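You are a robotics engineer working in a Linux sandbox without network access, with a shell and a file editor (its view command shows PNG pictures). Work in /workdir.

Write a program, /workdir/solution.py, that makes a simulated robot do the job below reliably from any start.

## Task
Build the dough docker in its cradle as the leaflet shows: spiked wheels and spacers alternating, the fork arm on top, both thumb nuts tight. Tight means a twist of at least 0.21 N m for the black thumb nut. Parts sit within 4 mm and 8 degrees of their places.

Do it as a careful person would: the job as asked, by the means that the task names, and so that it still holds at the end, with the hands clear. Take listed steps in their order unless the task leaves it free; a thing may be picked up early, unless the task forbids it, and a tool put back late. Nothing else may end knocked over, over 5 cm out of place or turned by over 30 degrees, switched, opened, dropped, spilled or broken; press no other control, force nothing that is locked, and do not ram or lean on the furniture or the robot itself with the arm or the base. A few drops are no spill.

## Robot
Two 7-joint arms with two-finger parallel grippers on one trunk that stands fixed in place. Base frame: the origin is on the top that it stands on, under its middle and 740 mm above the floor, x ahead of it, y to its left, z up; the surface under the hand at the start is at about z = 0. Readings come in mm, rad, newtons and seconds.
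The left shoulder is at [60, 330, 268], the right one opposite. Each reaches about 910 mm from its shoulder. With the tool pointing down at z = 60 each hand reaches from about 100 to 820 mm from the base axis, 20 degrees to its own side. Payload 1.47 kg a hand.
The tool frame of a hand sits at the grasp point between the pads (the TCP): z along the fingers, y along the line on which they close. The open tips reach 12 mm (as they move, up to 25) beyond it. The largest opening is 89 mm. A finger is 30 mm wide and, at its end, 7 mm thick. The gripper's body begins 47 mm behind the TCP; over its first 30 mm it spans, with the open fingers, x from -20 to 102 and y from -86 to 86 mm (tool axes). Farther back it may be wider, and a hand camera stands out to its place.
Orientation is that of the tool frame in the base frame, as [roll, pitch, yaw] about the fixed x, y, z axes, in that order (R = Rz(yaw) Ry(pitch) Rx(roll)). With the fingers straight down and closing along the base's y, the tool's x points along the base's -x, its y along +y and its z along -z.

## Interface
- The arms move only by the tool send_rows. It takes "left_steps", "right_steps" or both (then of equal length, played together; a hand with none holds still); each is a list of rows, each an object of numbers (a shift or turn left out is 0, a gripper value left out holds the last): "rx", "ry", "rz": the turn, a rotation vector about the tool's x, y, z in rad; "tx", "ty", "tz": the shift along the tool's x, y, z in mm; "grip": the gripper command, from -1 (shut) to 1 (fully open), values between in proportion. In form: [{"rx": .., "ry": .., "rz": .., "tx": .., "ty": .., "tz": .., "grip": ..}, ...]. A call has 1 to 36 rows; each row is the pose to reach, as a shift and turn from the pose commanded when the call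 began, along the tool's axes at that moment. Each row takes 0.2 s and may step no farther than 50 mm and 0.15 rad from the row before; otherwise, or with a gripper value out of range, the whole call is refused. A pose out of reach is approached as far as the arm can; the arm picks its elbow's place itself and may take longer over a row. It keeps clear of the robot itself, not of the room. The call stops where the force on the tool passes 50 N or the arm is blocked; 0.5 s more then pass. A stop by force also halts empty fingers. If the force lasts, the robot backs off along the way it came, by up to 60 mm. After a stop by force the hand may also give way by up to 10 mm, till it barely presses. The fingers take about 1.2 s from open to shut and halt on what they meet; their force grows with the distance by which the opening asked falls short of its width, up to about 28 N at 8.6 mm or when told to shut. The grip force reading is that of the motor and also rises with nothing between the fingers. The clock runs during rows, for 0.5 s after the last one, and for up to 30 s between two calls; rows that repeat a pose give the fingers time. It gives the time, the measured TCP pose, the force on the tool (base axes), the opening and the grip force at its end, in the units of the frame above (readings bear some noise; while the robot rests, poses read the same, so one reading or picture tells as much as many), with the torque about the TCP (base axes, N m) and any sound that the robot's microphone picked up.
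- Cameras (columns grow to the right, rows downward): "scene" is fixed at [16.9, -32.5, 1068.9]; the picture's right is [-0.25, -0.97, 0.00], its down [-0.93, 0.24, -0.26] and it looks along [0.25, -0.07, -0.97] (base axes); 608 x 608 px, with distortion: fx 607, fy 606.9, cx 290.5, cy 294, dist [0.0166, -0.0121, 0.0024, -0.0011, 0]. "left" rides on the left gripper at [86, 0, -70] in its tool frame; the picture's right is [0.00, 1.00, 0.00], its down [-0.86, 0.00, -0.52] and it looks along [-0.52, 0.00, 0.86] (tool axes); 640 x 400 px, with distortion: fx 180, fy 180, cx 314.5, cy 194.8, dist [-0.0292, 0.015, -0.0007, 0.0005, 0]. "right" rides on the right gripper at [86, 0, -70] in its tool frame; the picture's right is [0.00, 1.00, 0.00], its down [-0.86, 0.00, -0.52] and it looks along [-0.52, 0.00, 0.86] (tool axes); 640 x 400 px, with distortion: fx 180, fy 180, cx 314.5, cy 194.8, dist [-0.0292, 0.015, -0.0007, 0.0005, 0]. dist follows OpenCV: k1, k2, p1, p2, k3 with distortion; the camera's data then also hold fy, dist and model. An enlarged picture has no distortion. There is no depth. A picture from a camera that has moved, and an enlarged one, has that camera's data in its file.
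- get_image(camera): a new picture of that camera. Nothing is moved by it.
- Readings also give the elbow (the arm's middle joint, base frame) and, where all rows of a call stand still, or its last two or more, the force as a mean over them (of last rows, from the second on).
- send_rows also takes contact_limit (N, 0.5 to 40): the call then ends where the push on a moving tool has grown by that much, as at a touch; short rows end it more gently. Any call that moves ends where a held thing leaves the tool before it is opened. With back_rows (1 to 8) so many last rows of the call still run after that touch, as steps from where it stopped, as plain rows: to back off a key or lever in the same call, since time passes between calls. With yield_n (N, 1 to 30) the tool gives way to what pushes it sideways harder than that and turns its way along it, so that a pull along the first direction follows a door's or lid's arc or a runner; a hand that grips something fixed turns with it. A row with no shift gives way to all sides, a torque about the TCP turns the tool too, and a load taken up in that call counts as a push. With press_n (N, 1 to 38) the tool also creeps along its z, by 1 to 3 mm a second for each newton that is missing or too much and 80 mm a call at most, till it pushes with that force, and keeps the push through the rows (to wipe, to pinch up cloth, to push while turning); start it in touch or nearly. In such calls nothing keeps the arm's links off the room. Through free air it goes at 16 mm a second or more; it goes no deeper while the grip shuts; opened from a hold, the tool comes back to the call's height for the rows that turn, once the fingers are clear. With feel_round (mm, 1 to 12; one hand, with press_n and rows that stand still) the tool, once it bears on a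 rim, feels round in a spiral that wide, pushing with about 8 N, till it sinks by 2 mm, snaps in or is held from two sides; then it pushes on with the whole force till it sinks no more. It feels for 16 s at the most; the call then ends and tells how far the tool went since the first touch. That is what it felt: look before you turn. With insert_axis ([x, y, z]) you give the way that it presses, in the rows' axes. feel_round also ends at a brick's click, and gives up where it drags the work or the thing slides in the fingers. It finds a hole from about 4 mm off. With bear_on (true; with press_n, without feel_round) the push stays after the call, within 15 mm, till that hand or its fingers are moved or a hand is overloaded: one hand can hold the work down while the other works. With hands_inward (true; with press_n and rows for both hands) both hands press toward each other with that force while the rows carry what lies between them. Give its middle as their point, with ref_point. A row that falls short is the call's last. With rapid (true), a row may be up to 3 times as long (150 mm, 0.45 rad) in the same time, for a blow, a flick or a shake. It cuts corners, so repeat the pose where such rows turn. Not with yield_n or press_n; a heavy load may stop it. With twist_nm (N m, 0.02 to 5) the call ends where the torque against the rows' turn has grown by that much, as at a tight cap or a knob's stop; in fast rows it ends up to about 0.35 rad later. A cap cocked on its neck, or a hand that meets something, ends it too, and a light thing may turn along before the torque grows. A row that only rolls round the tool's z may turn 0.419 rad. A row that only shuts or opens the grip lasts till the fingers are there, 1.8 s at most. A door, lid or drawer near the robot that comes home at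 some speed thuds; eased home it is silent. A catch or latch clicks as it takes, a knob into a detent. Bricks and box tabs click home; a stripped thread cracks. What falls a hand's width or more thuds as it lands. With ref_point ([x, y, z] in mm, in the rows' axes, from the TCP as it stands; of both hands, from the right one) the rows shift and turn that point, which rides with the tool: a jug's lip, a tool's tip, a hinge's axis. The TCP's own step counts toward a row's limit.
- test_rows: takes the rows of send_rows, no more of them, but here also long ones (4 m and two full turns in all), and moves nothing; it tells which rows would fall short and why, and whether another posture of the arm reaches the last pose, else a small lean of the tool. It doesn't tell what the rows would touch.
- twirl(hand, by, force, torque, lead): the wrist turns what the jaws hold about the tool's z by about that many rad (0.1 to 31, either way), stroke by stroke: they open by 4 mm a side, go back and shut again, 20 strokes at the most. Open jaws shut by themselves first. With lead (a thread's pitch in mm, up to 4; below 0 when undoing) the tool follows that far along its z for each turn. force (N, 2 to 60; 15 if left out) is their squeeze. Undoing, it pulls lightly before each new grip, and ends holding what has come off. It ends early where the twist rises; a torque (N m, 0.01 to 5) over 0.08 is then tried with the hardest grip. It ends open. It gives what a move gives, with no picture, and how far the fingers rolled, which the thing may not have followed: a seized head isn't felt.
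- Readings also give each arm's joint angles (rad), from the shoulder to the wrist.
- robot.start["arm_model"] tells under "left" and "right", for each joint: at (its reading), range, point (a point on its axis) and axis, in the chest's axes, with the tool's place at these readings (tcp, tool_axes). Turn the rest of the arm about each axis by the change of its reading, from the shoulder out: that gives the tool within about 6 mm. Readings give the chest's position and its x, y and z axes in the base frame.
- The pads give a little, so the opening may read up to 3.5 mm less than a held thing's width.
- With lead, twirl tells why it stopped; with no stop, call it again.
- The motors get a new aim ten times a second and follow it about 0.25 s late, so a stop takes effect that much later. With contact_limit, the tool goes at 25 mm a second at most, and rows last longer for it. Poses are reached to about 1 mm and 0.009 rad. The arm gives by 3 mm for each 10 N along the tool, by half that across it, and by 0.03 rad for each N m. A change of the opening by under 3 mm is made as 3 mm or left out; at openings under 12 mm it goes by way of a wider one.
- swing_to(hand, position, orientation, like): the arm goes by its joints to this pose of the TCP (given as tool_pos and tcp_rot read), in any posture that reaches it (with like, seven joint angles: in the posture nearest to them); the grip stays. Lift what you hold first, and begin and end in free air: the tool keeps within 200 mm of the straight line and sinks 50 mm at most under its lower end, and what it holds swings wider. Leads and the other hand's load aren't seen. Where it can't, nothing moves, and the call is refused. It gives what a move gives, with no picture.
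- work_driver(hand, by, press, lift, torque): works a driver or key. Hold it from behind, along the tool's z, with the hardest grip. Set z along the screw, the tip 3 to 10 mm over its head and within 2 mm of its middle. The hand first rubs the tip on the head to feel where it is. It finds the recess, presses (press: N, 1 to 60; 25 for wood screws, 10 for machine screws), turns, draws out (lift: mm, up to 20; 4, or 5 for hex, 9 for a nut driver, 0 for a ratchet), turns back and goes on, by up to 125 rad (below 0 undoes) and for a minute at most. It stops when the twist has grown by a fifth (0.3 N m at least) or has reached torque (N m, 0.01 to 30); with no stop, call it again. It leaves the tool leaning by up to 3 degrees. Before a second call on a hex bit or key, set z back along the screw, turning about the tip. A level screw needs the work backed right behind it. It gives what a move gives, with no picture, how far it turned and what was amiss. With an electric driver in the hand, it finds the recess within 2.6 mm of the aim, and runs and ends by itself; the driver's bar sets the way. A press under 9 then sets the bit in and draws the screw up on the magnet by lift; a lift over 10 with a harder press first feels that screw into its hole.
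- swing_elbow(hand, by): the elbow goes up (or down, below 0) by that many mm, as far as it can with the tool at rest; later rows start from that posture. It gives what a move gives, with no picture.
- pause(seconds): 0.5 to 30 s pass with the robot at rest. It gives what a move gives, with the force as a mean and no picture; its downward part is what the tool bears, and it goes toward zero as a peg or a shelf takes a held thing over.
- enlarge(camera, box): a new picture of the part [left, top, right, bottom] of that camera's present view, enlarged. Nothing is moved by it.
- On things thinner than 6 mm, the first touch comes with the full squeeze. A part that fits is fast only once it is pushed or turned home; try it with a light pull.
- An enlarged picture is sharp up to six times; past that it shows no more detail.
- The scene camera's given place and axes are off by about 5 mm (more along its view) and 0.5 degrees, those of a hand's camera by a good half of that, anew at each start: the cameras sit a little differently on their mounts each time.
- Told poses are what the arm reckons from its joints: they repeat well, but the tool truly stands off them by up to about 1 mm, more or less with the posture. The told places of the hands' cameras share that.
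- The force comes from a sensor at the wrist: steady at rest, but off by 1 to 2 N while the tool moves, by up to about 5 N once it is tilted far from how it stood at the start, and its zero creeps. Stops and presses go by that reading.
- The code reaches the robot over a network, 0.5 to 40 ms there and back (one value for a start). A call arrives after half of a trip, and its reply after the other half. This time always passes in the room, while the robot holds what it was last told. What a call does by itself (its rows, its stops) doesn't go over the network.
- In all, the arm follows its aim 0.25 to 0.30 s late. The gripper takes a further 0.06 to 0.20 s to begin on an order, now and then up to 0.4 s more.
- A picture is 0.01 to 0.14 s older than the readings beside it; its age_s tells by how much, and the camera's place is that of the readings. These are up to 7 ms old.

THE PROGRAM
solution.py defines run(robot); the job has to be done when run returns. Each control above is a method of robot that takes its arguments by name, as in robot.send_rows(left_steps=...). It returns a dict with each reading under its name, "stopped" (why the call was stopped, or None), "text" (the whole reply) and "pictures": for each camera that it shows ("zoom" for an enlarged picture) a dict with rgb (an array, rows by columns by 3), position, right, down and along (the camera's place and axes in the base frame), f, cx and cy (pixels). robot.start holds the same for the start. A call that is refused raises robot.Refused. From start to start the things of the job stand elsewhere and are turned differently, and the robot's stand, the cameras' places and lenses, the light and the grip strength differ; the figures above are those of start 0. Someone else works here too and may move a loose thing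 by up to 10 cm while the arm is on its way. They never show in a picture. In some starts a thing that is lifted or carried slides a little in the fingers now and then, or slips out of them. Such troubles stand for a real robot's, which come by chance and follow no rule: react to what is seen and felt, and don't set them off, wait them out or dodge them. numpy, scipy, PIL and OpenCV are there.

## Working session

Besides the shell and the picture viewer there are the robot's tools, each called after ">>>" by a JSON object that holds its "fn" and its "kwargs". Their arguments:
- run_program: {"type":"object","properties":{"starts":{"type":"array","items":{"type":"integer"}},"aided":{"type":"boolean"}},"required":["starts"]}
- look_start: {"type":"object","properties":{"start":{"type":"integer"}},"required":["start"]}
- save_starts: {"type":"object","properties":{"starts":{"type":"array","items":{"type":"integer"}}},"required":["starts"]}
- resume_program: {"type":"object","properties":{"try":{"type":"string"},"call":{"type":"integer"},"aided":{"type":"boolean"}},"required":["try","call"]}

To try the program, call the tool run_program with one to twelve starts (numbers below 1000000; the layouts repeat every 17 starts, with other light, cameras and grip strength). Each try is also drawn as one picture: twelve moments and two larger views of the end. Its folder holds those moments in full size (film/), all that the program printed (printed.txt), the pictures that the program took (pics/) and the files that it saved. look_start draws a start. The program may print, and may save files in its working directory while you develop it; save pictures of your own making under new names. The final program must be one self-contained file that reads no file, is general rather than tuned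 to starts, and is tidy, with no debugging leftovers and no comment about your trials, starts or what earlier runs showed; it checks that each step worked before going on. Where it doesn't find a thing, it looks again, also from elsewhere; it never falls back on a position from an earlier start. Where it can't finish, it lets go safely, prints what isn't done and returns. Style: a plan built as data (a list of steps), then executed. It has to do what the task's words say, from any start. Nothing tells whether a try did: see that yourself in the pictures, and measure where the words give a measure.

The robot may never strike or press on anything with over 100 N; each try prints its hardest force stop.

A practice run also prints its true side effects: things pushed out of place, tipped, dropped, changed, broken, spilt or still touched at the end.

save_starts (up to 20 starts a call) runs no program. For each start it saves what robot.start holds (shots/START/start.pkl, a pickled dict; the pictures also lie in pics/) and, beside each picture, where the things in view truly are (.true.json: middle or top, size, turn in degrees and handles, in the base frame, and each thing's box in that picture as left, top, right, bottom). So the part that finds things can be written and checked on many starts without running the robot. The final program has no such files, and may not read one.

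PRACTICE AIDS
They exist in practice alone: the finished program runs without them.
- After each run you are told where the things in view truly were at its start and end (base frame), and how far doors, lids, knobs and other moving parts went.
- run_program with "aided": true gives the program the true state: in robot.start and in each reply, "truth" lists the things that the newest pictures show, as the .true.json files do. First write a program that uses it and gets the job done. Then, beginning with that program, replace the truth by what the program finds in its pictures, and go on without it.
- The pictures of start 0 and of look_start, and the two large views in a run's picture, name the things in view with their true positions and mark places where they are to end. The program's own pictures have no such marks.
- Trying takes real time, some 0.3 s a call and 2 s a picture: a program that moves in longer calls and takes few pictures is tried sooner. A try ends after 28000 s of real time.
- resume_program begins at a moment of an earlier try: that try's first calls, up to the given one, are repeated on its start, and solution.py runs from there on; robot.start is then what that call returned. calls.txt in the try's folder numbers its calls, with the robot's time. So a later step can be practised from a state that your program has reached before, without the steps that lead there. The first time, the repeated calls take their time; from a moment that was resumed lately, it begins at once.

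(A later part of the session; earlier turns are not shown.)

```bash
cd /workdir && cat src/a_base.py src/b_shapes.py src/c_parts.py
```

```text
"""Builds the dough docker in its cradle: frame, wheels and spacers, fork arm, thumb nuts.

Lengths are in mm, angles in rad, poses are 4 x 4 matrices in the base frame.
"""
import contextlib
import copy
import functools
import itertools
import math
from dataclasses import dataclass, replace

import cv2
import numpy as np
from scipy import ndimage
from scipy.spatial.transform import Rotation

# ---------------------------------------------------------------- geometry

UP = np.array([0.0, 0.0, 1.0])


class Trouble(Exception):
    """A step did not work out."""


class NoWay(Trouble):
    """An arm cannot get there, and has not tried to."""


def wrap(angle, period=2 * math.pi):
    return (angle + period / 2) % period - period / 2


def unit(vector):
    return vector / np.linalg.norm(vector, axis=-1, keepdims=True)


def pose(position=(0, 0, 0), turn=(0, 0, 0)):
    """A pose from a position and a rotation vector."""
    result = np.eye(4)
    result[:3, :3] = cv2.Rodrigues(np.array(turn, float))[0]
    result[:3, 3] = position
    return result


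def upright(position, yaw=0.0):
    return pose(position, (0, 0, yaw))


def shifted(frame, shift):
    result = frame.copy()
    result[:3, 3] += shift
    return result


def turned_about(point, turn):
    return pose(point, turn) @ pose(-np.asarray(point, float))


def turn_of(frame):
    return Rotation.from_matrix(frame[:3, :3]).as_rotvec()


def yaw_of(frame):
    return math.atan2(frame[1, 0], frame[0, 0])


def tilt_of(frame):
    return math.acos(np.clip(frame[2, 2], -1, 1))


def apply(frame, points):
    return np.asarray(points, float) @ frame[:3, :3].T + frame[:3, 3]


def inverse(frame):
    return np.linalg.inv(frame)


def tool_pose(position, heading, lean=0.0):
    """Fingers down, the camera looking toward `heading`; a lean above 0 raises the camera."""
    return upright(position, heading) @ np.diag([-1.0, 1.0, -1.0, 1.0]) @ pose(turn=(0, lean, 0))


def heading_of(tool):
    return math.atan2(-tool[0, 1], tool[1, 1])


def twist_between(start, end):
    """The shift and the rotation vector that lead from one pose to another, in the first one's axes."""
    change = inverse(start) @ end
    return np.array([change[:3, 3], turn_of(change)])


def between(start, end, pace):
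    """Poses along the straight way from one pose to another, at most `pace` mm apart."""
    twist = twist_between(start, end)
    count = max(math.ceil(max(np.linalg.norm(twist, axis=1) * (1, 200)) / pace), 1)
    return [start @ pose(*twist * (index + 1) / count) for index in range(count)]


def level_distance(one, other):
    return math.hypot(one[0] - other[0], one[1] - other[1])


def grid(*axes):
    """All points of the lattice spanned by the given coordinates."""
    return np.stack(np.meshgrid(*axes, indexing="ij"), -1).reshape(-1, len(axes)).astype(float)


def compass(angles):
    angles = np.asarray(angles, float)
    return np.stack([np.cos(angles), np.sin(angles), np.zeros_like(angles)], -1)


# ---------------------------------------------------------------- solids and their edges

@dataclass
class Solid:
    """A box, or a cylinder about its z, given by its middle's pose and its half sizes."""
    frame: np.ndarray
    half: np.ndarray
    round: bool = False

    def at(self, frame):
        return Solid(frame @ self.frame, self.half, self.round)

    def local(self, points):
        return (points - self.frame[:3, 3]) @ self.frame[:3, :3]

    def distance(self, points):
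        """The points' distances from the surface, below 0 inside."""
        local = np.abs(self.local(points))
        if self.round:
            local = np.stack([np.hypot(local[..., 0], local[..., 1]), local[..., 2]], -1)
        over = local - self.half[-local.shape[-1]:]
        return np.linalg.norm(np.maximum(over, 0), axis=-1) + np.minimum(over.max(-1), 0)

    def hides(self, eye, points, swell):
        """Which points lie behind this solid, grown by `swell`, as seen from the eye."""
        start = self.local(eye)
        way = self.local(points) - start + 1e-9
        half = self.half + swell
        near, far = np.sort([(-half - start) / way, (half - start) / way], axis=0)
        enter, leave = np.maximum(near.max(-1), 0), np.minimum(far.min(-1), 1)
        if self.round:
            square = (way[:, :2] ** 2).sum(-1)
            middle = -(way[:, :2] @ start[:2]) / square
            spread = np.sqrt(np.maximum(middle ** 2 - (start[:2] @ start[:2] - half[0] ** 2) / square, 0))
            enter, leave = np.maximum(enter, middle - spread), np.minimum(leave, middle + spread)
        return enter < leave

    def skin(self, spacing):
        """Points spread over the surface."""
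        counts = np.ceil(2 * self.half / spacing).astype(int) + 1
        points = grid(*(np.linspace(-1, 1, count) for count in counts))
        points = points[np.abs(points).max(1) == 1]
        if self.round:
            points[:, :2] /= np.maximum(np.linalg.norm(points[:, :2], axis=1, keepdims=True), 1)
        return apply(self.frame, points * self.half)


def box(x, y, z):
    spans = np.sort(np.array([x, y, z], float))
    return Solid(pose(spans.mean(1)), (spans[:, 1] - spans[:, 0]) / 2)


def cylinder(radius, z, frame=np.eye(4)):
    return Solid(frame @ pose((0, 0, np.mean(z))), np.array([radius, radius, (z[1] - z[0]) / 2]), True)


def rod(start, end, radius):
    way = end - start
    turn = unit(np.cross(UP, way) + 1e-9) * math.acos(unit(way)[2])
    return cylinder(radius, (0, np.linalg.norm(way)), pose(start, turn))


def is_clear(points, solids, margin=0.3):
    """Whether all the points keep a margin from all the solids."""
    few = points[::max(len(points) // 400, 1)]
    middle = few.mean(0)
    radius = np.linalg.norm(few - middle, axis=1).max()
    return not any(solid.distance(middle) < radius + margin + 30 and solid.distance(few).min() < margin + 30
                   and solid.distance(points).min() < margin for solid in solids)


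# A sample of an edge is a row of seven: a point, the edge's direction there and a radius. With a
# radius the point lies on the axis of something round, whose outline shows that far beside it.

def ring(radius, z, count=24):
    angles = np.arange(count) * 2 * math.pi / count
    return np.column_stack([radius * compass(angles) + z * UP, compass(angles + math.pi / 2), np.zeros(count)])


def stroke(start, end, count, radii=(0, 0)):
    start, end = np.array(start, float), np.array(end, float)
    parts = (np.arange(count)[:, None] + 0.5) / count
    return np.column_stack([start + parts * (end - start), np.tile(unit(end - start), (count, 1)),
                            radii[0] + parts * (radii[1] - radii[0])])


def flanks(start, end, radii, count):
    return np.vstack([stroke(start, end, count, side * np.array(radii)) for side in (1, -1)])


def rectangle(x, y, z, counts):
    corners = [(x[0], y[0], z), (x[1], y[0], z), (x[1], y[1], z), (x[0], y[1], z)]
    return np.vstack([stroke(corners[side - 1], corners[side], counts[1 - side % 2]) for side in range(4)])


def placed(frame, *edges):
    edges = np.vstack(edges)
    return np.column_stack([apply(frame, edges[:, :3]), edges[:, 3:6] @ frame[:3, :3].T, edges[:, 6]])


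# ---------------------------------------------------------------- the parts

@dataclass(eq=False)
class Grip:
    """A way to hold a part, in the part's axes."""
    width: float            # between the jaws
    bite: float             # how far the tips reach past the point held
    point: tuple = (0, 0, 0)
    heading: float = 0.0
    lean: float = 0.0

    def tool(self, turn=0.0):
        """The tool's pose, with the grip turned about the part's z."""
        return (upright(0, turn) @ tool_pose(self.point, self.heading, self.lean)
                @ pose((0, 0, self.bite - tip_reach(self.width))))


@dataclass(eq=False)
class Shape:
    """What a kind of thing looks like and how much room it takes, in its own frame."""
    name: str
    solids: list                # hide its own edges
    edges: np.ndarray
    count: int = 1
    rim: list = ()              # take up room as well
    holder: list = ()           # what it stands on at first
    period: float = 2 * math.pi  # it looks the same after this turn about z; 0 for any turn
    reversible: bool = False
    face: float = None          # the height of the edges that give it away from above
    tint: str = None            # the colour that gives it away
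    floors: tuple = ()          # heights that it may rest on
    tilts: tuple = ()           # tilts, in degrees, that it may rest at
    grips: list = ()            # from which it can be fitted, the best first

    def __post_init__(self):
        self.bulk = [*self.solids, *self.rim]
        self.hull = np.vstack([solid.skin(max(solid.half) / 4) for solid in self.bulk])
        self.size = float(np.linalg.norm(self.hull, axis=1).max())
        self.turns = np.arange(0, 2 * math.pi - 0.01, self.period or math.pi / 12)

    def foot(self, frame):
        """The height of its lowest point in that pose."""
        return float(apply(frame, self.hull)[:, 2].min())

    def gap(self, frame):
        """How far it hovers, in that pose, above the nearest of its floors."""
        return min((self.foot(frame) - floor for floor in self.floors), key=abs)


BOARD_TOP = 14.0
AXLE, POST = pose((-85, 0, 0)), pose((-25, 0, 0))
COLLAR_TOP, SHOULDER, STUD_TOP, HANDLE_HEIGHT = 11.0, 137.6, 154.6, 74.0
HANDLE_MIDDLE = pose((48.5, 0, HANDLE_HEIGHT), (0, math.pi / 2, 0))
SEAT = pose((55, 0, 0))
POCKET_DEPTH = 8.0
LEAFLET = Solid(pose((258, 272, 113), (0, 0.53, 0)), np.array([15.0, 225, 155]))    # from the board's middle


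def model_handle():
    edges = [flanks((0, 0, -45.5), (0, 0, 45.5), (13.5, 13.5), 10), ring(13.5, -47.5, 16), ring(13.5, 47.5, 16)]
    return Shape("handle", [cylinder(13.5, (-47.5, 47.5))], np.vstack(edges))


def model_frame():
    solids = [box((-100, -10), (-13, 13), (0, 7.2)), cylinder(10.5, (0, COLLAR_TOP), AXLE),
              HANDLE.solids[0].at(HANDLE_MIDDLE), cylinder(9.5, (-51.5, 51.5), HANDLE_MIDDLE),
              cylinder(5, (-73.5, -48.5), HANDLE_MIDDLE)]
    edges = [rectangle((-99.5, -10.5), (-12.5, 12.5), 7.6, (10, 5)), placed(AXLE, ring(10.5, COLLAR_TOP, 16)),
             placed(HANDLE_MIDDLE, HANDLE.edges)]
    for column, radius in ((AXLE, 6.0), (POST, 7.0)):
        solids += [cylinder(radius, (0, SHOULDER - 1), column), cylinder(3, (SHOULDER - 1, STUD_TOP - 1), column)]
        edges.append(placed(column, flanks((0, 0, 15), (0, 0, 134), (radius, radius), 8), ring(2, STUD_TOP, 16),
                            flanks((0, 0, 140), (0, 0, 153), (3, 3), 3), ring(radius, SHOULDER - 1, 16),
                            ring(radius - 1, SHOULDER, 16)))
    stand = [box((-115, 90), (-80, 25), (-4, 0)), box((58, 78), (-14, 14), (0, 60))]
    studs = [cylinder(3.5, (SHOULDER - 1, STUD_TOP), column) for column in (AXLE, POST)]
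    by_handle = [Grip(27.0, 13.0, (8, 0, 78), lean=lean) for lean in (0.58, 0.3, 0.8, 0.16)]
    by_post = [Grip(14.0, bite, (-25, 0, 92), side * math.pi / 2, lean)      # for a frame that lies on its side
               for bite, lean in ((0.0, -0.8), (3.0, -1.0)) for side in (1, -1)]
    return Shape("frame", solids, np.vstack(edges), rim=studs, holder=stand, tint="blue", floors=(18, 23, BOARD_TOP),
                 grips=by_handle + by_post)


def model_cradle():
    """The cradle, with the middle of its pocket's floor as the origin."""
    rest = (112.3, 127.3)
    solids = [box((-90.2, 159.8), (-50, 50), (-9, 0)), box(rest, (-19.7, 19.7), (0, 60))]
    edges = [rectangle((-89.4, 159.0), (-49.2, 49.2), 0, (14, 7))]
    for side in (1, -1):
        solids += [box((-52, 52), (14 * side, 20 * side), (0, POCKET_DEPTH)),
                   box((46 * side, 52 * side), (-20, 20), (0, POCKET_DEPTH)),
                   box(rest, (15 * side, 19.7 * side), (60, 74))]
        edges += [rectangle(rest, (15 * side, 19.7 * side), 74, (3, 1)),
                  *(stroke((x, 19.7 * side, 3), (x, 19.7 * side, 71), 6) for x in rest)]
    for length, width in ((51.9, 19.9), (46.0, 14.0)):
        edges += [rectangle((-length, length), (-width, width), z, (12, 6)) for z in (0, 7.8)]
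    return Shape("cradle", solids, np.vstack(edges), face=7.8, floors=(BOARD_TOP,))


def model_wheel():
    spike = np.vstack([flanks((18.5, 0, 0), (26, 0, 0), (3.2, 2.3), 2), stroke((28.5, -1, 0), (28.5, 1, 0), 1)])
    edges = [ring(17, 4.3), ring(6.5, 4.3, 16), *(placed(upright(0, k * math.pi / 6), spike) for k in range(12))]
    peg = [box((-30, 30), (-30, 30), (-17, -13)), cylinder(10, (-13, -5)), cylinder(5.5, (-5, 5))]
    return Shape("spiked wheel", [cylinder(17, (-4.3, 4.3))], np.vstack(edges), 7,
                 rim=[cylinder(28.5, (-2, 2)), cylinder(16, (-5, 5))], holder=peg, period=math.pi / 6,
                 reversible=True, face=0.0, floors=(26, BOARD_TOP, 0), tilts=(15, 30, 50),
                 grips=[Grip(54.7, bite, heading=math.pi / 12) for bite in (5.0, 3.0)])


def model_spacer():
    edges = [flanks((0, 0, -3.8), (0, 0, 3.8), (12.5, 12.5), 3)]
    for z in (3.8, -3.8):
        edges += [ring(12.5, z), ring(6.5, z, 16)]
    return Shape("spacer", [cylinder(12.5, (-3.8, 3.8))], np.vstack(edges), 6, rim=[cylinder(11.8, (-4.5, 4.5))],
                 period=0, reversible=True, tint="blue", floors=(BOARD_TOP, 0), tilts=(22, 45, 68, 90),
                 grips=[Grip(25.0, 3.0)])


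def model_fork():
    edges = [rectangle((-44.6, 44.6), (-12.6, 12.6), 3, (10, 4)),
             *(placed(pose((x, 0, 0)), ring(4, 3, 20)) for x in (-30, 30))]
    rails = [box((x - 3, x + 3), (-19, 19), (-11, -3)) for x in (-15, 15)]
    return Shape("fork arm", [box((-45, 45), (-13, 13), (-3, 3))], np.vstack(edges), holder=rails, period=math.pi,
                 reversible=True, face=3.0, floors=(26, BOARD_TOP, 0), tilts=(15, 30), grips=[Grip(26.0, 2.0)])


def model_nut():
    edges = [ring(14.3, 8.5), ring(4, 8.5, 16), ring(14.3, -4.5), flanks((0, 0, -4), (0, 0, 8), (14.8, 14.8), 4),
             ring(6.7, -8.3, 16), flanks((0, 0, -8), (0, 0, -5), (7.2, 7.2), 2)]
    return Shape("thumb nut", [cylinder(14.3, (-4.5, 8.5)), cylinder(6.7, (-8.3, -4.5))], np.vstack(edges), 2,
                 rim=[cylinder(14.9, (-4, 8))], period=0, face=8.5, tint="dark", floors=(BOARD_TOP, 0),
                 tilts=(22, 45, 68, 90, 120, 150, 180), grips=[Grip(30.0, 4.0)])


def model_board():
    """The work board, with its top's middle as the origin; its holder is the room around it."""
    room = [box((-900, 900), (-1200, 1400), (-100, -BOARD_TOP)), box((-900, 900), (-900, -565), (-100, 1500)),
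            box((365, 900), (-1200, 1400), (-100, 1500)), box((-300, 900), (817, 1400), (-100, 500)),
            cylinder(130, (-20, 30), pose((-15, 717, 0))), LEAFLET]
    return Shape("board", [box((-160, 160), (-440, 440), (-BOARD_TOP, 0))],
                 rectangle((-160, 160), (-440, 440), 0, (20, 50)), holder=room)


HANDLE = model_handle()
FRAME, CRADLE, WHEEL, SPACER, FORK, NUT, BOARD = (model() for model in (
    model_frame, model_cradle, model_wheel, model_spacer, model_fork, model_nut, model_board))


@dataclass(eq=False)
class Thing:
    """A thing whose pose is known."""
    shape: Shape
    frame: np.ndarray
    width: float = 0.0      # between the jaws, while it is held

    @property
    def position(self):
        return self.frame[:3, 3]

    @property
    def lies_flat(self):
        return abs(self.frame[2, 2]) > 0.99

    @property
    def solids(self):
        return [solid.at(self.frame) for solid in self.shape.bulk]

    @property
    def hull(self):
        return apply(self.frame, self.shape.hull)
```

```bash
cd /workdir && cat src/d_view.py src/e_fit.py
```

```text
# ---------------------------------------------------------------- pictures

FAINT_EDGE = 0.08


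def camera_frame(picture):
    """The told pose of a picture's camera: x to the right, y down, z along its view."""
    result = np.eye(4)
    axes = np.column_stack([picture["right"], picture["down"], picture["along"]])
    result[:3, :3] = Rotation.from_matrix(axes).as_matrix()
    result[:3, 3] = picture["position"]
    return result


def lookup(image, pixels):
    """An image's values at pixels given in an array of rows by columns by 2."""
    return cv2.remap(image, pixels.astype(np.float32), None, cv2.INTER_LINEAR, borderMode=cv2.BORDER_REPLICATE)


def slant_field(image, sigma):
    """Each pixel's edge normal at twice its angle, as long as the edge is clear (0 to 1)."""
    dx, dy = (cv2.Sobel(image, -1, *order, scale=1 / 8) for order in ((1, 0), (0, 1)))
    xx, yy, xy = (dx * dx).sum(-1), (dy * dy).sum(-1), (dx * dy).sum(-1)
    faint = (FAINT_EDGE * (image.mean(-1) + 20) / (2 * sigma + 1)) ** 2
    return np.dstack([xx - yy, 2 * xy]) / (xx + yy + faint)[..., None]


def slant(directions):
    """What slant_field holds on a clear edge that runs in the given direction."""
    x, y = unit(directions).T
    return np.column_stack([y * y - x * x, -2 * x * y])


class View:
    """A picture, its camera's pose, and the solids known to stand in front of the camera."""

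    def __init__(self, picture, mend=np.eye(4), screens=()):
        self.rgb = picture["rgb"]
        self.frame = camera_frame(picture) @ mend
        self.focal = np.array([picture["f"], picture.get("fy", picture["f"])])
        self.middle = np.array([picture["cx"], picture["cy"]])
        self.distortion = picture.get("dist")
        self.size = np.array(self.rgb.shape[1::-1])
        self.screens = list(screens)
        self.blurred, self.slants = {}, {}

    @property
    def eye(self):
        return self.frame[:3, 3]

    def project(self, points):
        local = (np.asarray(points, float) - self.eye) @ self.frame[:3, :3]
        flat = local[..., :2] / np.maximum(local[..., 2:], 1e-3)
        if self.distortion is not None:
            square = np.minimum((flat ** 2).sum(-1, keepdims=True), 5.0)
            flat = flat * (1 + self.distortion[0] * square + self.distortion[1] * square ** 2)
        return self.middle + self.focal * flat

    def grain(self, point):
        """The size of a pixel at a point."""
        return max(float((point - self.eye) @ self.frame[:3, 2]), 1.0) / self.focal[0]

    def shows(self, points):
        pixels = self.project(points)
        seen = ((pixels > 3) & (pixels < self.size - 4)).all(-1)
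        rays = unit(points - self.eye)
        for screen in self.screens:
            middle = screen.frame[:3, 3] - self.eye
            tangent = middle @ middle - screen.half @ screen.half
            near = seen & (rays @ middle > (math.sqrt(tangent) if tangent > 0 else -np.inf))
            if near.any():
                seen[near] = ~screen.hides(self.eye, points[near], 0.7)
        return seen

    def behind(self, screens):
        """The same view with more solids in front of the camera."""
        view = copy.copy(self)
        view.screens = self.screens + screens
        return view

    def blur(self, pixels):
        """The picture blurred by about that many pixels, and the exact number."""
        sigma = 2 ** (round(2 * math.log2(max(pixels, 0.7))) / 2)
        if sigma not in self.blurred:
            self.blurred[sigma] = cv2.GaussianBlur(self.rgb.astype(np.float32), (0, 0), sigma)
        return self.blurred[sigma], sigma

    def onto(self, point, height):
        """Where the line of sight through a point meets a height."""
        return self.eye + (point - self.eye) * (height - self.eye[2]) / (point[2] - self.eye[2])

    def from_above(self, xs, ys, height):
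        """The picture redrawn on a level lattice (rows along y), and where it is valid."""
        points = grid(xs, ys, [height])
        pixels = self.project(points).reshape(len(xs), len(ys), 2).transpose(1, 0, 2)
        return lookup(self.blur(0)[0], pixels), self.shows(points).reshape(len(xs), len(ys)).T

    def outline(self, shape, frame):
        """The visible edge points of a shape, and the way across the edge at each."""
        edges = placed(frame, shape.edges)
        across = np.cross(edges[:, 3:6], unit(edges[:, :3] - self.eye))
        seen = np.linalg.norm(across, axis=1) > 0.15
        across = unit(across + 1e-9)
        points = edges[:, :3] + across * edges[:, 6:]
        seen &= self.shows(points)
        for solid in shape.solids:
            seen &= ~solid.at(frame).hides(self.eye, points, -0.25)
        return points, across, seen

    def edges_near(self, points, across, reach):
        """For each point, how far across the likeliest edge lies, and how clear it is from 0 to 1."""
        grain = self.grain(points.mean(0))
        step = max(reach / 8, grain / 2)
        image, sigma = self.blur(0.8 * step / grain)
        offsets = np.arange(-10, 11) * step
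        profile = lookup(image, self.project(points[:, None] + across[:, None] * offsets[:, None]))
        slope = np.linalg.norm(profile[:, 2:] - profile[:, :-2], axis=-1)
        contrast = slope * (sigma + 0.5) * grain / step / (profile.mean((1, 2))[:, None] + 20)
        clear = (contrast ** 2 / (contrast ** 2 + FAINT_EDGE ** 2))[:, 1:-1]
        before, here, after = slope[:, :-2], slope[:, 1:-1], slope[:, 2:]
        peaks = (here > before) & (here >= after)
        where = offsets[2:-2] + step * (before - after) / np.minimum(2 * (before + after) - 4 * here, -1e-6)
        merit = peaks * clear * np.sqrt(here) * np.exp(-(offsets[2:-2] / (6 * step)) ** 2)
        best = np.arange(len(points)), merit.argmax(1)
        return (where * peaks)[best], (clear * peaks)[best]

    def agreement(self, shape, frame, shifts, scale):
        """For each shift of a shape, how well the picture's edges run along its outline, up to 1."""
        points, across, seen = self.outline(shape, frame)
        if seen.sum() < 8:
            return np.zeros(len(shifts))
        points, along = points[seen], np.cross(unit(points - self.eye), across)[seen]
        image, sigma = self.blur(scale / self.grain(frame[:3, 3]))
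        if sigma not in self.slants:
            self.slants[sigma] = slant_field(image, sigma)
        wanted = slant(self.project(points + 0.1 * along) - self.project(points))
        found = lookup(self.slants[sigma], self.project(points + shifts[:, None]))
        return np.einsum("spk,pk->s", found, wanted) / max(len(points), 0.3 * len(seen))


# ---------------------------------------------------------------- fitting shapes to pictures

# How far a pose may be off: along and about the thing's own x, y and z.
LYING = np.array([8, 8, 1.5, 0.01, 0.01, 0.2])
ANYHOW = np.array([8, 8, 8, 0.3, 0.3, 0.2])
SETTLED = np.array([3, 3, 0.4, 0.01, 0.01, 0.1])
SEATED = np.array([1.5, 1.5, 0.4, 0.01, 0.01, 0.1])
HELD = np.array([3, 3, 3, 0.08, 0.08, 0.08])
BOARD_PLAY = np.array([15, 15, 0, 0, 0, 0.03])
CAMERA_PLAY = np.array([3, 3, 5, 0.006, 0.006, 0.006])

# The support that earns a closer look, that confirms a known thing, that counts as seen, as clearly seen,
# and that leaves no doubt.
HINT, FAIR, SURE, CLEAR, PLAIN = 0.4, 0.5, 0.58, 0.72, 0.8
FLAT = (0,)


def fit(shape, frame, views, spread, reach=3.0, camera_spread=np.zeros(6)):
    """Draws a shape onto the edges within reach in the views. With a camera spread it also moves
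    their cameras, all by the same step. Returns the shape's pose and that step."""
    scale = np.r_[spread, camera_spread]
    moved, mend = np.zeros(12), np.eye(4)
    for reach in np.r_[np.geomspace(reach, 0.6, 2 + round(2 * math.log2(reach / 0.6))), 0.6]:
        slopes, offsets, weights, tolerances = [], [], [], []
        for view in views:
            points, across, seen = view.outline(shape, frame)
            if seen.sum() < 8:
                continue
            points, across = points[seen], across[seen]
            offset, clear = view.edges_near(points, across, reach)
            twists = []
            for origin in (frame, view.frame):
                normal = across @ origin[:3, :3]
                twists.append(np.hstack([normal, np.cross(apply(inverse(origin), points), normal)]))
            slopes.append(np.hstack([twists[0], -twists[1]]) * scale)
            offsets.append(offset)
            noise = 0.05 + 0.1 * reach + 0.5 * view.grain(frame[:3, 3])
            weights.append(clear / noise ** 2 * min(1, 25 / len(points)))
            tolerances.append(np.full(len(points), 1.5 * noise + 0.1 * reach))
        if not slopes:
            break
        slopes, offsets, weights, tolerances = map(np.concatenate, (slopes, offsets, weights, tolerances))
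        step = np.zeros(12)
        for leniency in (3, 2, 1, 1):
            weighed = slopes.T * weights / (1 + ((offsets - slopes @ step) / (leniency * tolerances)) ** 2) ** 2
            step = np.linalg.solve(weighed @ slopes + np.eye(12), weighed @ offsets - moved)
        moved += step
        own, camera = (pose(*twist) for twist in (step * scale).reshape(2, 2, 3))
        frame, mend = frame @ own, mend @ camera
        for view in views:
            view.frame = view.frame @ camera
    return frame, mend


def blueness(rgb):
    return (rgb[..., 2] - rgb[..., 0]) / (rgb[..., 2] + rgb[..., 0] + 20)


def belies_nut(frame, view):
    """Whether the colours speak against a nut in that pose: its knob is grey, and only its hub is bright."""
    facing = unit(apply(inverse(frame), view.eye))[2]
    circles = [apply(frame, ring(*circle)[:, :3]) for circle in ((5.3, math.copysign(8.4, facing)), (11.5, 2))]
    circles = [points[view.shows(points)] for points in circles]
    if min(map(len, circles)) < 6:
        return False
    inner, outer = (np.median(lookup(view.blur(0)[0], view.project(points)[None])[0], axis=0) for points in circles)
    return abs(blueness(outer)) > 0.13 or abs(facing) > 0.75 and (inner.sum() > 1.5 * outer.sum()) == (facing > 0)


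def support(shape, frame, views):
    """The share of a shape's outline that lies on clear edges which run its way, from 0 to 1."""
    shares = []
    for view in views:
        points, across, seen = view.outline(shape, frame)
        if seen.sum() >= 8:
            offset, clear = view.edges_near(points[seen], across[seen], 0.6)
            grain = view.grain(frame[:3, 3])
            close = np.mean(clear * np.exp(-(offset / (0.35 + grain)) ** 2))
            along = view.agreement(shape, frame, np.zeros((1, 3)), 0.3)[0]
            shares.append(math.sqrt(max(close * along, 0)) * (0.6 if shape is NUT and belies_nut(frame, view) else 1))
    return float(np.mean(shares)) if shares else 0.0


def likeliest(shape, guesses, shifts, views, count):
    """Tries each guessed pose at each shift, and returns the poses that agree best with the views."""
    ranked = []
    for guess in guesses:
        scores = sum(view.agreement(shape, guess, shifts, 1.0) for view in views)
        ranked.append((scores.max(), shifted(guess, shifts[scores.argmax()])))
    return [guess for _, guess in sorted(ranked, key=lambda entry: -entry[0])[:count]]


def best_fit(shape, guesses, views, spread, reach=3.0):
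    """Fits a shape from each of the guessed poses; returns the best support with its pose."""
    fitted = [fit(shape, guess, views, spread, reach)[0] for guess in guesses]
    return max(((support(shape, frame, views), frame) for frame in fitted), key=lambda entry: entry[0])


def best_match(shape, guesses, shifts, views, spread, tries=4):
    return best_fit(shape, likeliest(shape, guesses, shifts, views, tries), views, spread)


def find_in_fingers(load, tool, pads, view):
    """The support and the pose of a held part, which may have slid, swung or rolled between the pads."""
    shape = load.shape
    best = best_fit(shape, [tool @ load.frame], [view], HELD, 2.0)
    if best[0] > CLEAR:
        return best
    swings, rolls, pivot = math.ceil(shape.size / 8), int(shape.size // 35), apply(inverse(load.frame), pads)
    guesses = [tool @ turned_about(pads, (0, swing, 0)) @ load.frame @ turned_about(pivot, (roll, 0, 0))
               for swing in np.linspace(-0.3, 0.3, 2 * swings + 1) for roll in np.arange(-rolls, rolls + 1) * 0.04]
    slides = grid(np.arange(-12, 12.1, 1.5), [0], np.arange(-9, 9.1, 1.5)) @ tool[:3, :3].T
    rough = [fit(shape, guess, [view], HELD)[0] for guess in likeliest(shape, guesses, slides, [view], 8 + 4 * rolls)]
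    slid = best_fit(shape, rough, [view], HELD, 2.0)
    return slid if slid[0] > best[0] + 0.04 else best


def level_shifts(radius):
    steps = np.arange(-radius, radius + 0.1, 1.5)
    return grid(steps, steps, [0])


def stances(shape, spot, view, tilts):
    """Poses in which a shape may rest on the view's line of sight through a spot, turned about like it."""
    yaws = (-0.09, 0, 0.09) if shape.period and tilts == FLAT else (0,)
    for tilt, yaw, floor in itertools.product(np.radians(tilts), yaws, shape.floors):
        for bearing in np.arange(12 if 0 < tilt < 3 else 1) * math.pi / 6:
            frame = pose(turn=tilt * compass(bearing)) @ upright(0, yaw_of(spot) + yaw)
            yield shifted(frame, view.onto(spot[:3, 3], floor - shape.foot(frame)))


def fallen_frame(spot, views):
    """The support and the pose of a frame that may lie in any way. Its handle is looked for along the first
    view's line of sight through the spot's, and the rest all round that handle."""
    seen = spot @ HANDLE_MIDDLE
    sight = unit(seen[:3, 3] - views[0].eye)
    normal = unit(np.cross(sight, seen[:3, 2]))
    guesses = [shifted(turned_about(seen[:3, 3], normal * pitch) @ seen, depth * sight)
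               for depth in np.arange(-36, 110, 18) for pitch in (0, -0.3, 0.3, -0.6, 0.6)]
    handle = best_fit(HANDLE, guesses, views, ANYHOW, 10.0)[1]
    rolled = [handle @ pose(turn=(flip, 0, 0)) @ upright(0, roll) @ inverse(HANDLE_MIDDLE)
              for flip in (0, math.pi) for roll in np.arange(0, 2 * math.pi, 0.04)]
    rough = [fit(FRAME, guess, views, ANYHOW, 8.0)[0] for guess in likeliest(FRAME, rolled, level_shifts(3), views, 12)]
    return best_fit(FRAME, rough, views, ANYHOW)


def recognise(shape, spot, views, radius=7.5, flat_only=False):
    """The pose of a shape near a spot, lying flat or else in any way, with its support."""
    shifts = level_shifts(radius)
    flat = best_match(shape, stances(shape, spot, views[0], FLAT), shifts, views, LYING * (1, 1, 3, 2, 2, 1))
    if flat[0] > PLAIN or flat_only or shape is CRADLE:
        return flat
    tilted = (fallen_frame(spot, views) if shape is FRAME
              else best_match(shape, stances(shape, spot, views[0], shape.tilts), shifts, views, ANYHOW, 6))
    return tilted if tilted[0] > flat[0] + 0.03 else flat


def outline_spots(shape, view, xs, ys):
    """Poses where the picture, seen from above, has edges like those of the shape's face."""
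    height = shape.floors[0] - shape.foot(np.eye(4))
    image, valid = view.from_above(xs, ys, height + shape.face)
    field = (slant_field(cv2.GaussianBlur(image, (0, 0), 0.8), 1.2) * valid[..., None]).astype(np.float32)
    edges = shape.edges[np.abs(shape.edges[:, 2] - shape.face) < 0.5]
    edges[:, :3] += np.cross(edges[:, 3:6], UP) * edges[:, 6:]
    pitch = xs[1] - xs[0]
    half = math.ceil(np.linalg.norm(edges[:, :2], axis=1).max() / pitch) + 1
    field = np.pad(field, ((half, half), (half, half), (0, 0)))
    span = min(shape.period, math.pi)
    yaws = np.linspace(0, span, max(math.ceil(span * half / 3), 1), endpoint=False)
    best, best_yaw = np.zeros(valid.shape), np.zeros(valid.shape)
    for yaw in yaws:
        turned = placed(upright(0, yaw), edges)
        pattern = np.zeros((2 * half + 1, 2 * half + 1, 2), np.float32)
        columns, rows = np.round(turned[:, :2] / pitch).astype(int).T + half
        np.add.at(pattern, (rows, columns), slant(turned[:, 3:5]) / len(edges))
        score = cv2.matchTemplate(field, pattern, cv2.TM_CCORR)
        best_yaw[score > best] = yaw
        best = np.maximum(best, score)
    rows, columns = np.nonzero((best == ndimage.maximum_filter(best, 25)) & (best > 0.4))
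    order = np.argsort(-best[rows, columns])[:shape.count + 4]
    return [upright((xs[column], ys[row], height), best_yaw[row, column] + turn)
            for row, column in zip(rows[order], columns[order]) for turn in (0, math.pi)[:1 + (shape.period > span)]]


def tint_spots(shape, view, xs, ys):
    """Poses where the picture has a patch of the shape's colour and of about its size."""
    height = 18 + HANDLE_HEIGHT if shape is FRAME else BOARD_TOP + 11
    image, valid = view.from_above(xs, ys, height)
    if shape.tint == "blue":
        mask = blueness(image) > 0.17
    else:
        red = image[..., 0].astype(np.uint8)
        mask = red < 0.72 * cv2.medianBlur(red, 71)
    mask = ndimage.binary_opening(ndimage.binary_fill_holes(mask & valid), iterations=2)
    labels, count = ndimage.label(mask)
    spots = []
    for index in range(1, count + 1):
        rows, columns = np.nonzero(labels == index)
        points = np.column_stack([xs[columns], ys[rows], np.full(len(rows), height)])
        area = len(points) * (xs[1] - xs[0]) ** 2
        if shape is FRAME and area > 1500:
            long_way = np.linalg.eigh(np.cov(points[:, :2].T))[1][:, 1]
            for turn in (0, math.pi):
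                yaw = math.atan2(long_way[1], long_way[0]) + turn
                spots.append(upright(points.mean(0), yaw) @ pose(-HANDLE_MIDDLE[:3, 3]))
        elif shape is not FRAME and 120 < area < 2000:
            spots.append(pose(points.mean(0)))
    return spots


def spots(shape, view, area):
    """Poses worth trying for a shape in the part of the picture that shows an area."""
    xs, ys = (np.arange(values.min(), values.max(), 1.2) for values in area.T[:2])
    return ((outline_spots(shape, view, xs, ys) if shape.face is not None else [])
            + (tint_spots(shape, view, xs, ys) if shape.tint else []))


def board_pose(views):
    """The board-sized rectangle that holds the most brown: its share of brown and its pose."""
    pitch = 5.0
    xs, ys, offsets = np.arange(0, 800, pitch), np.arange(-1000, 1000, pitch), np.arange(-550, 551, pitch)
    brown = np.zeros((len(ys), len(xs)), np.float32)
    for view in views:
        image, valid = view.from_above(xs, ys, BOARD_TOP)
        if valid.any():
            redness = (image[..., 0] - image[..., 1]) / (image[..., 0] + image[..., 1] + 10)
            redness -= np.percentile(redness[valid], 30)
            least = np.clip(np.percentile(redness[valid], 93) / 2, 0.012, 0.03)
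            brown[valid & (cv2.blur(redness, (3, 3)) > least) & (ndimage.maximum_filter(redness, 9) < 0.17)] = 1
    options = []
    for yaw in np.radians(np.arange(-30, 31, 1.5)):
        outside = BOARD.solids[0].at(upright(0, yaw)).distance(grid(offsets, offsets, [-1]))
        pattern = (2.0 * (outside < 0) - (outside < 40)).reshape(len(offsets), -1).T
        share = cv2.filter2D(brown, -1, pattern / (outside < 0).sum(), borderType=cv2.BORDER_CONSTANT)
        row, column = np.unravel_index(share.argmax(), share.shape)
        options.append((share.max(), upright((xs[column], ys[row], BOARD_TOP), yaw)))
    share, frame = max(options, key=lambda option: option[0])
    return share, fit(BOARD, frame, views, BOARD_PLAY, reach=25)[0]
```

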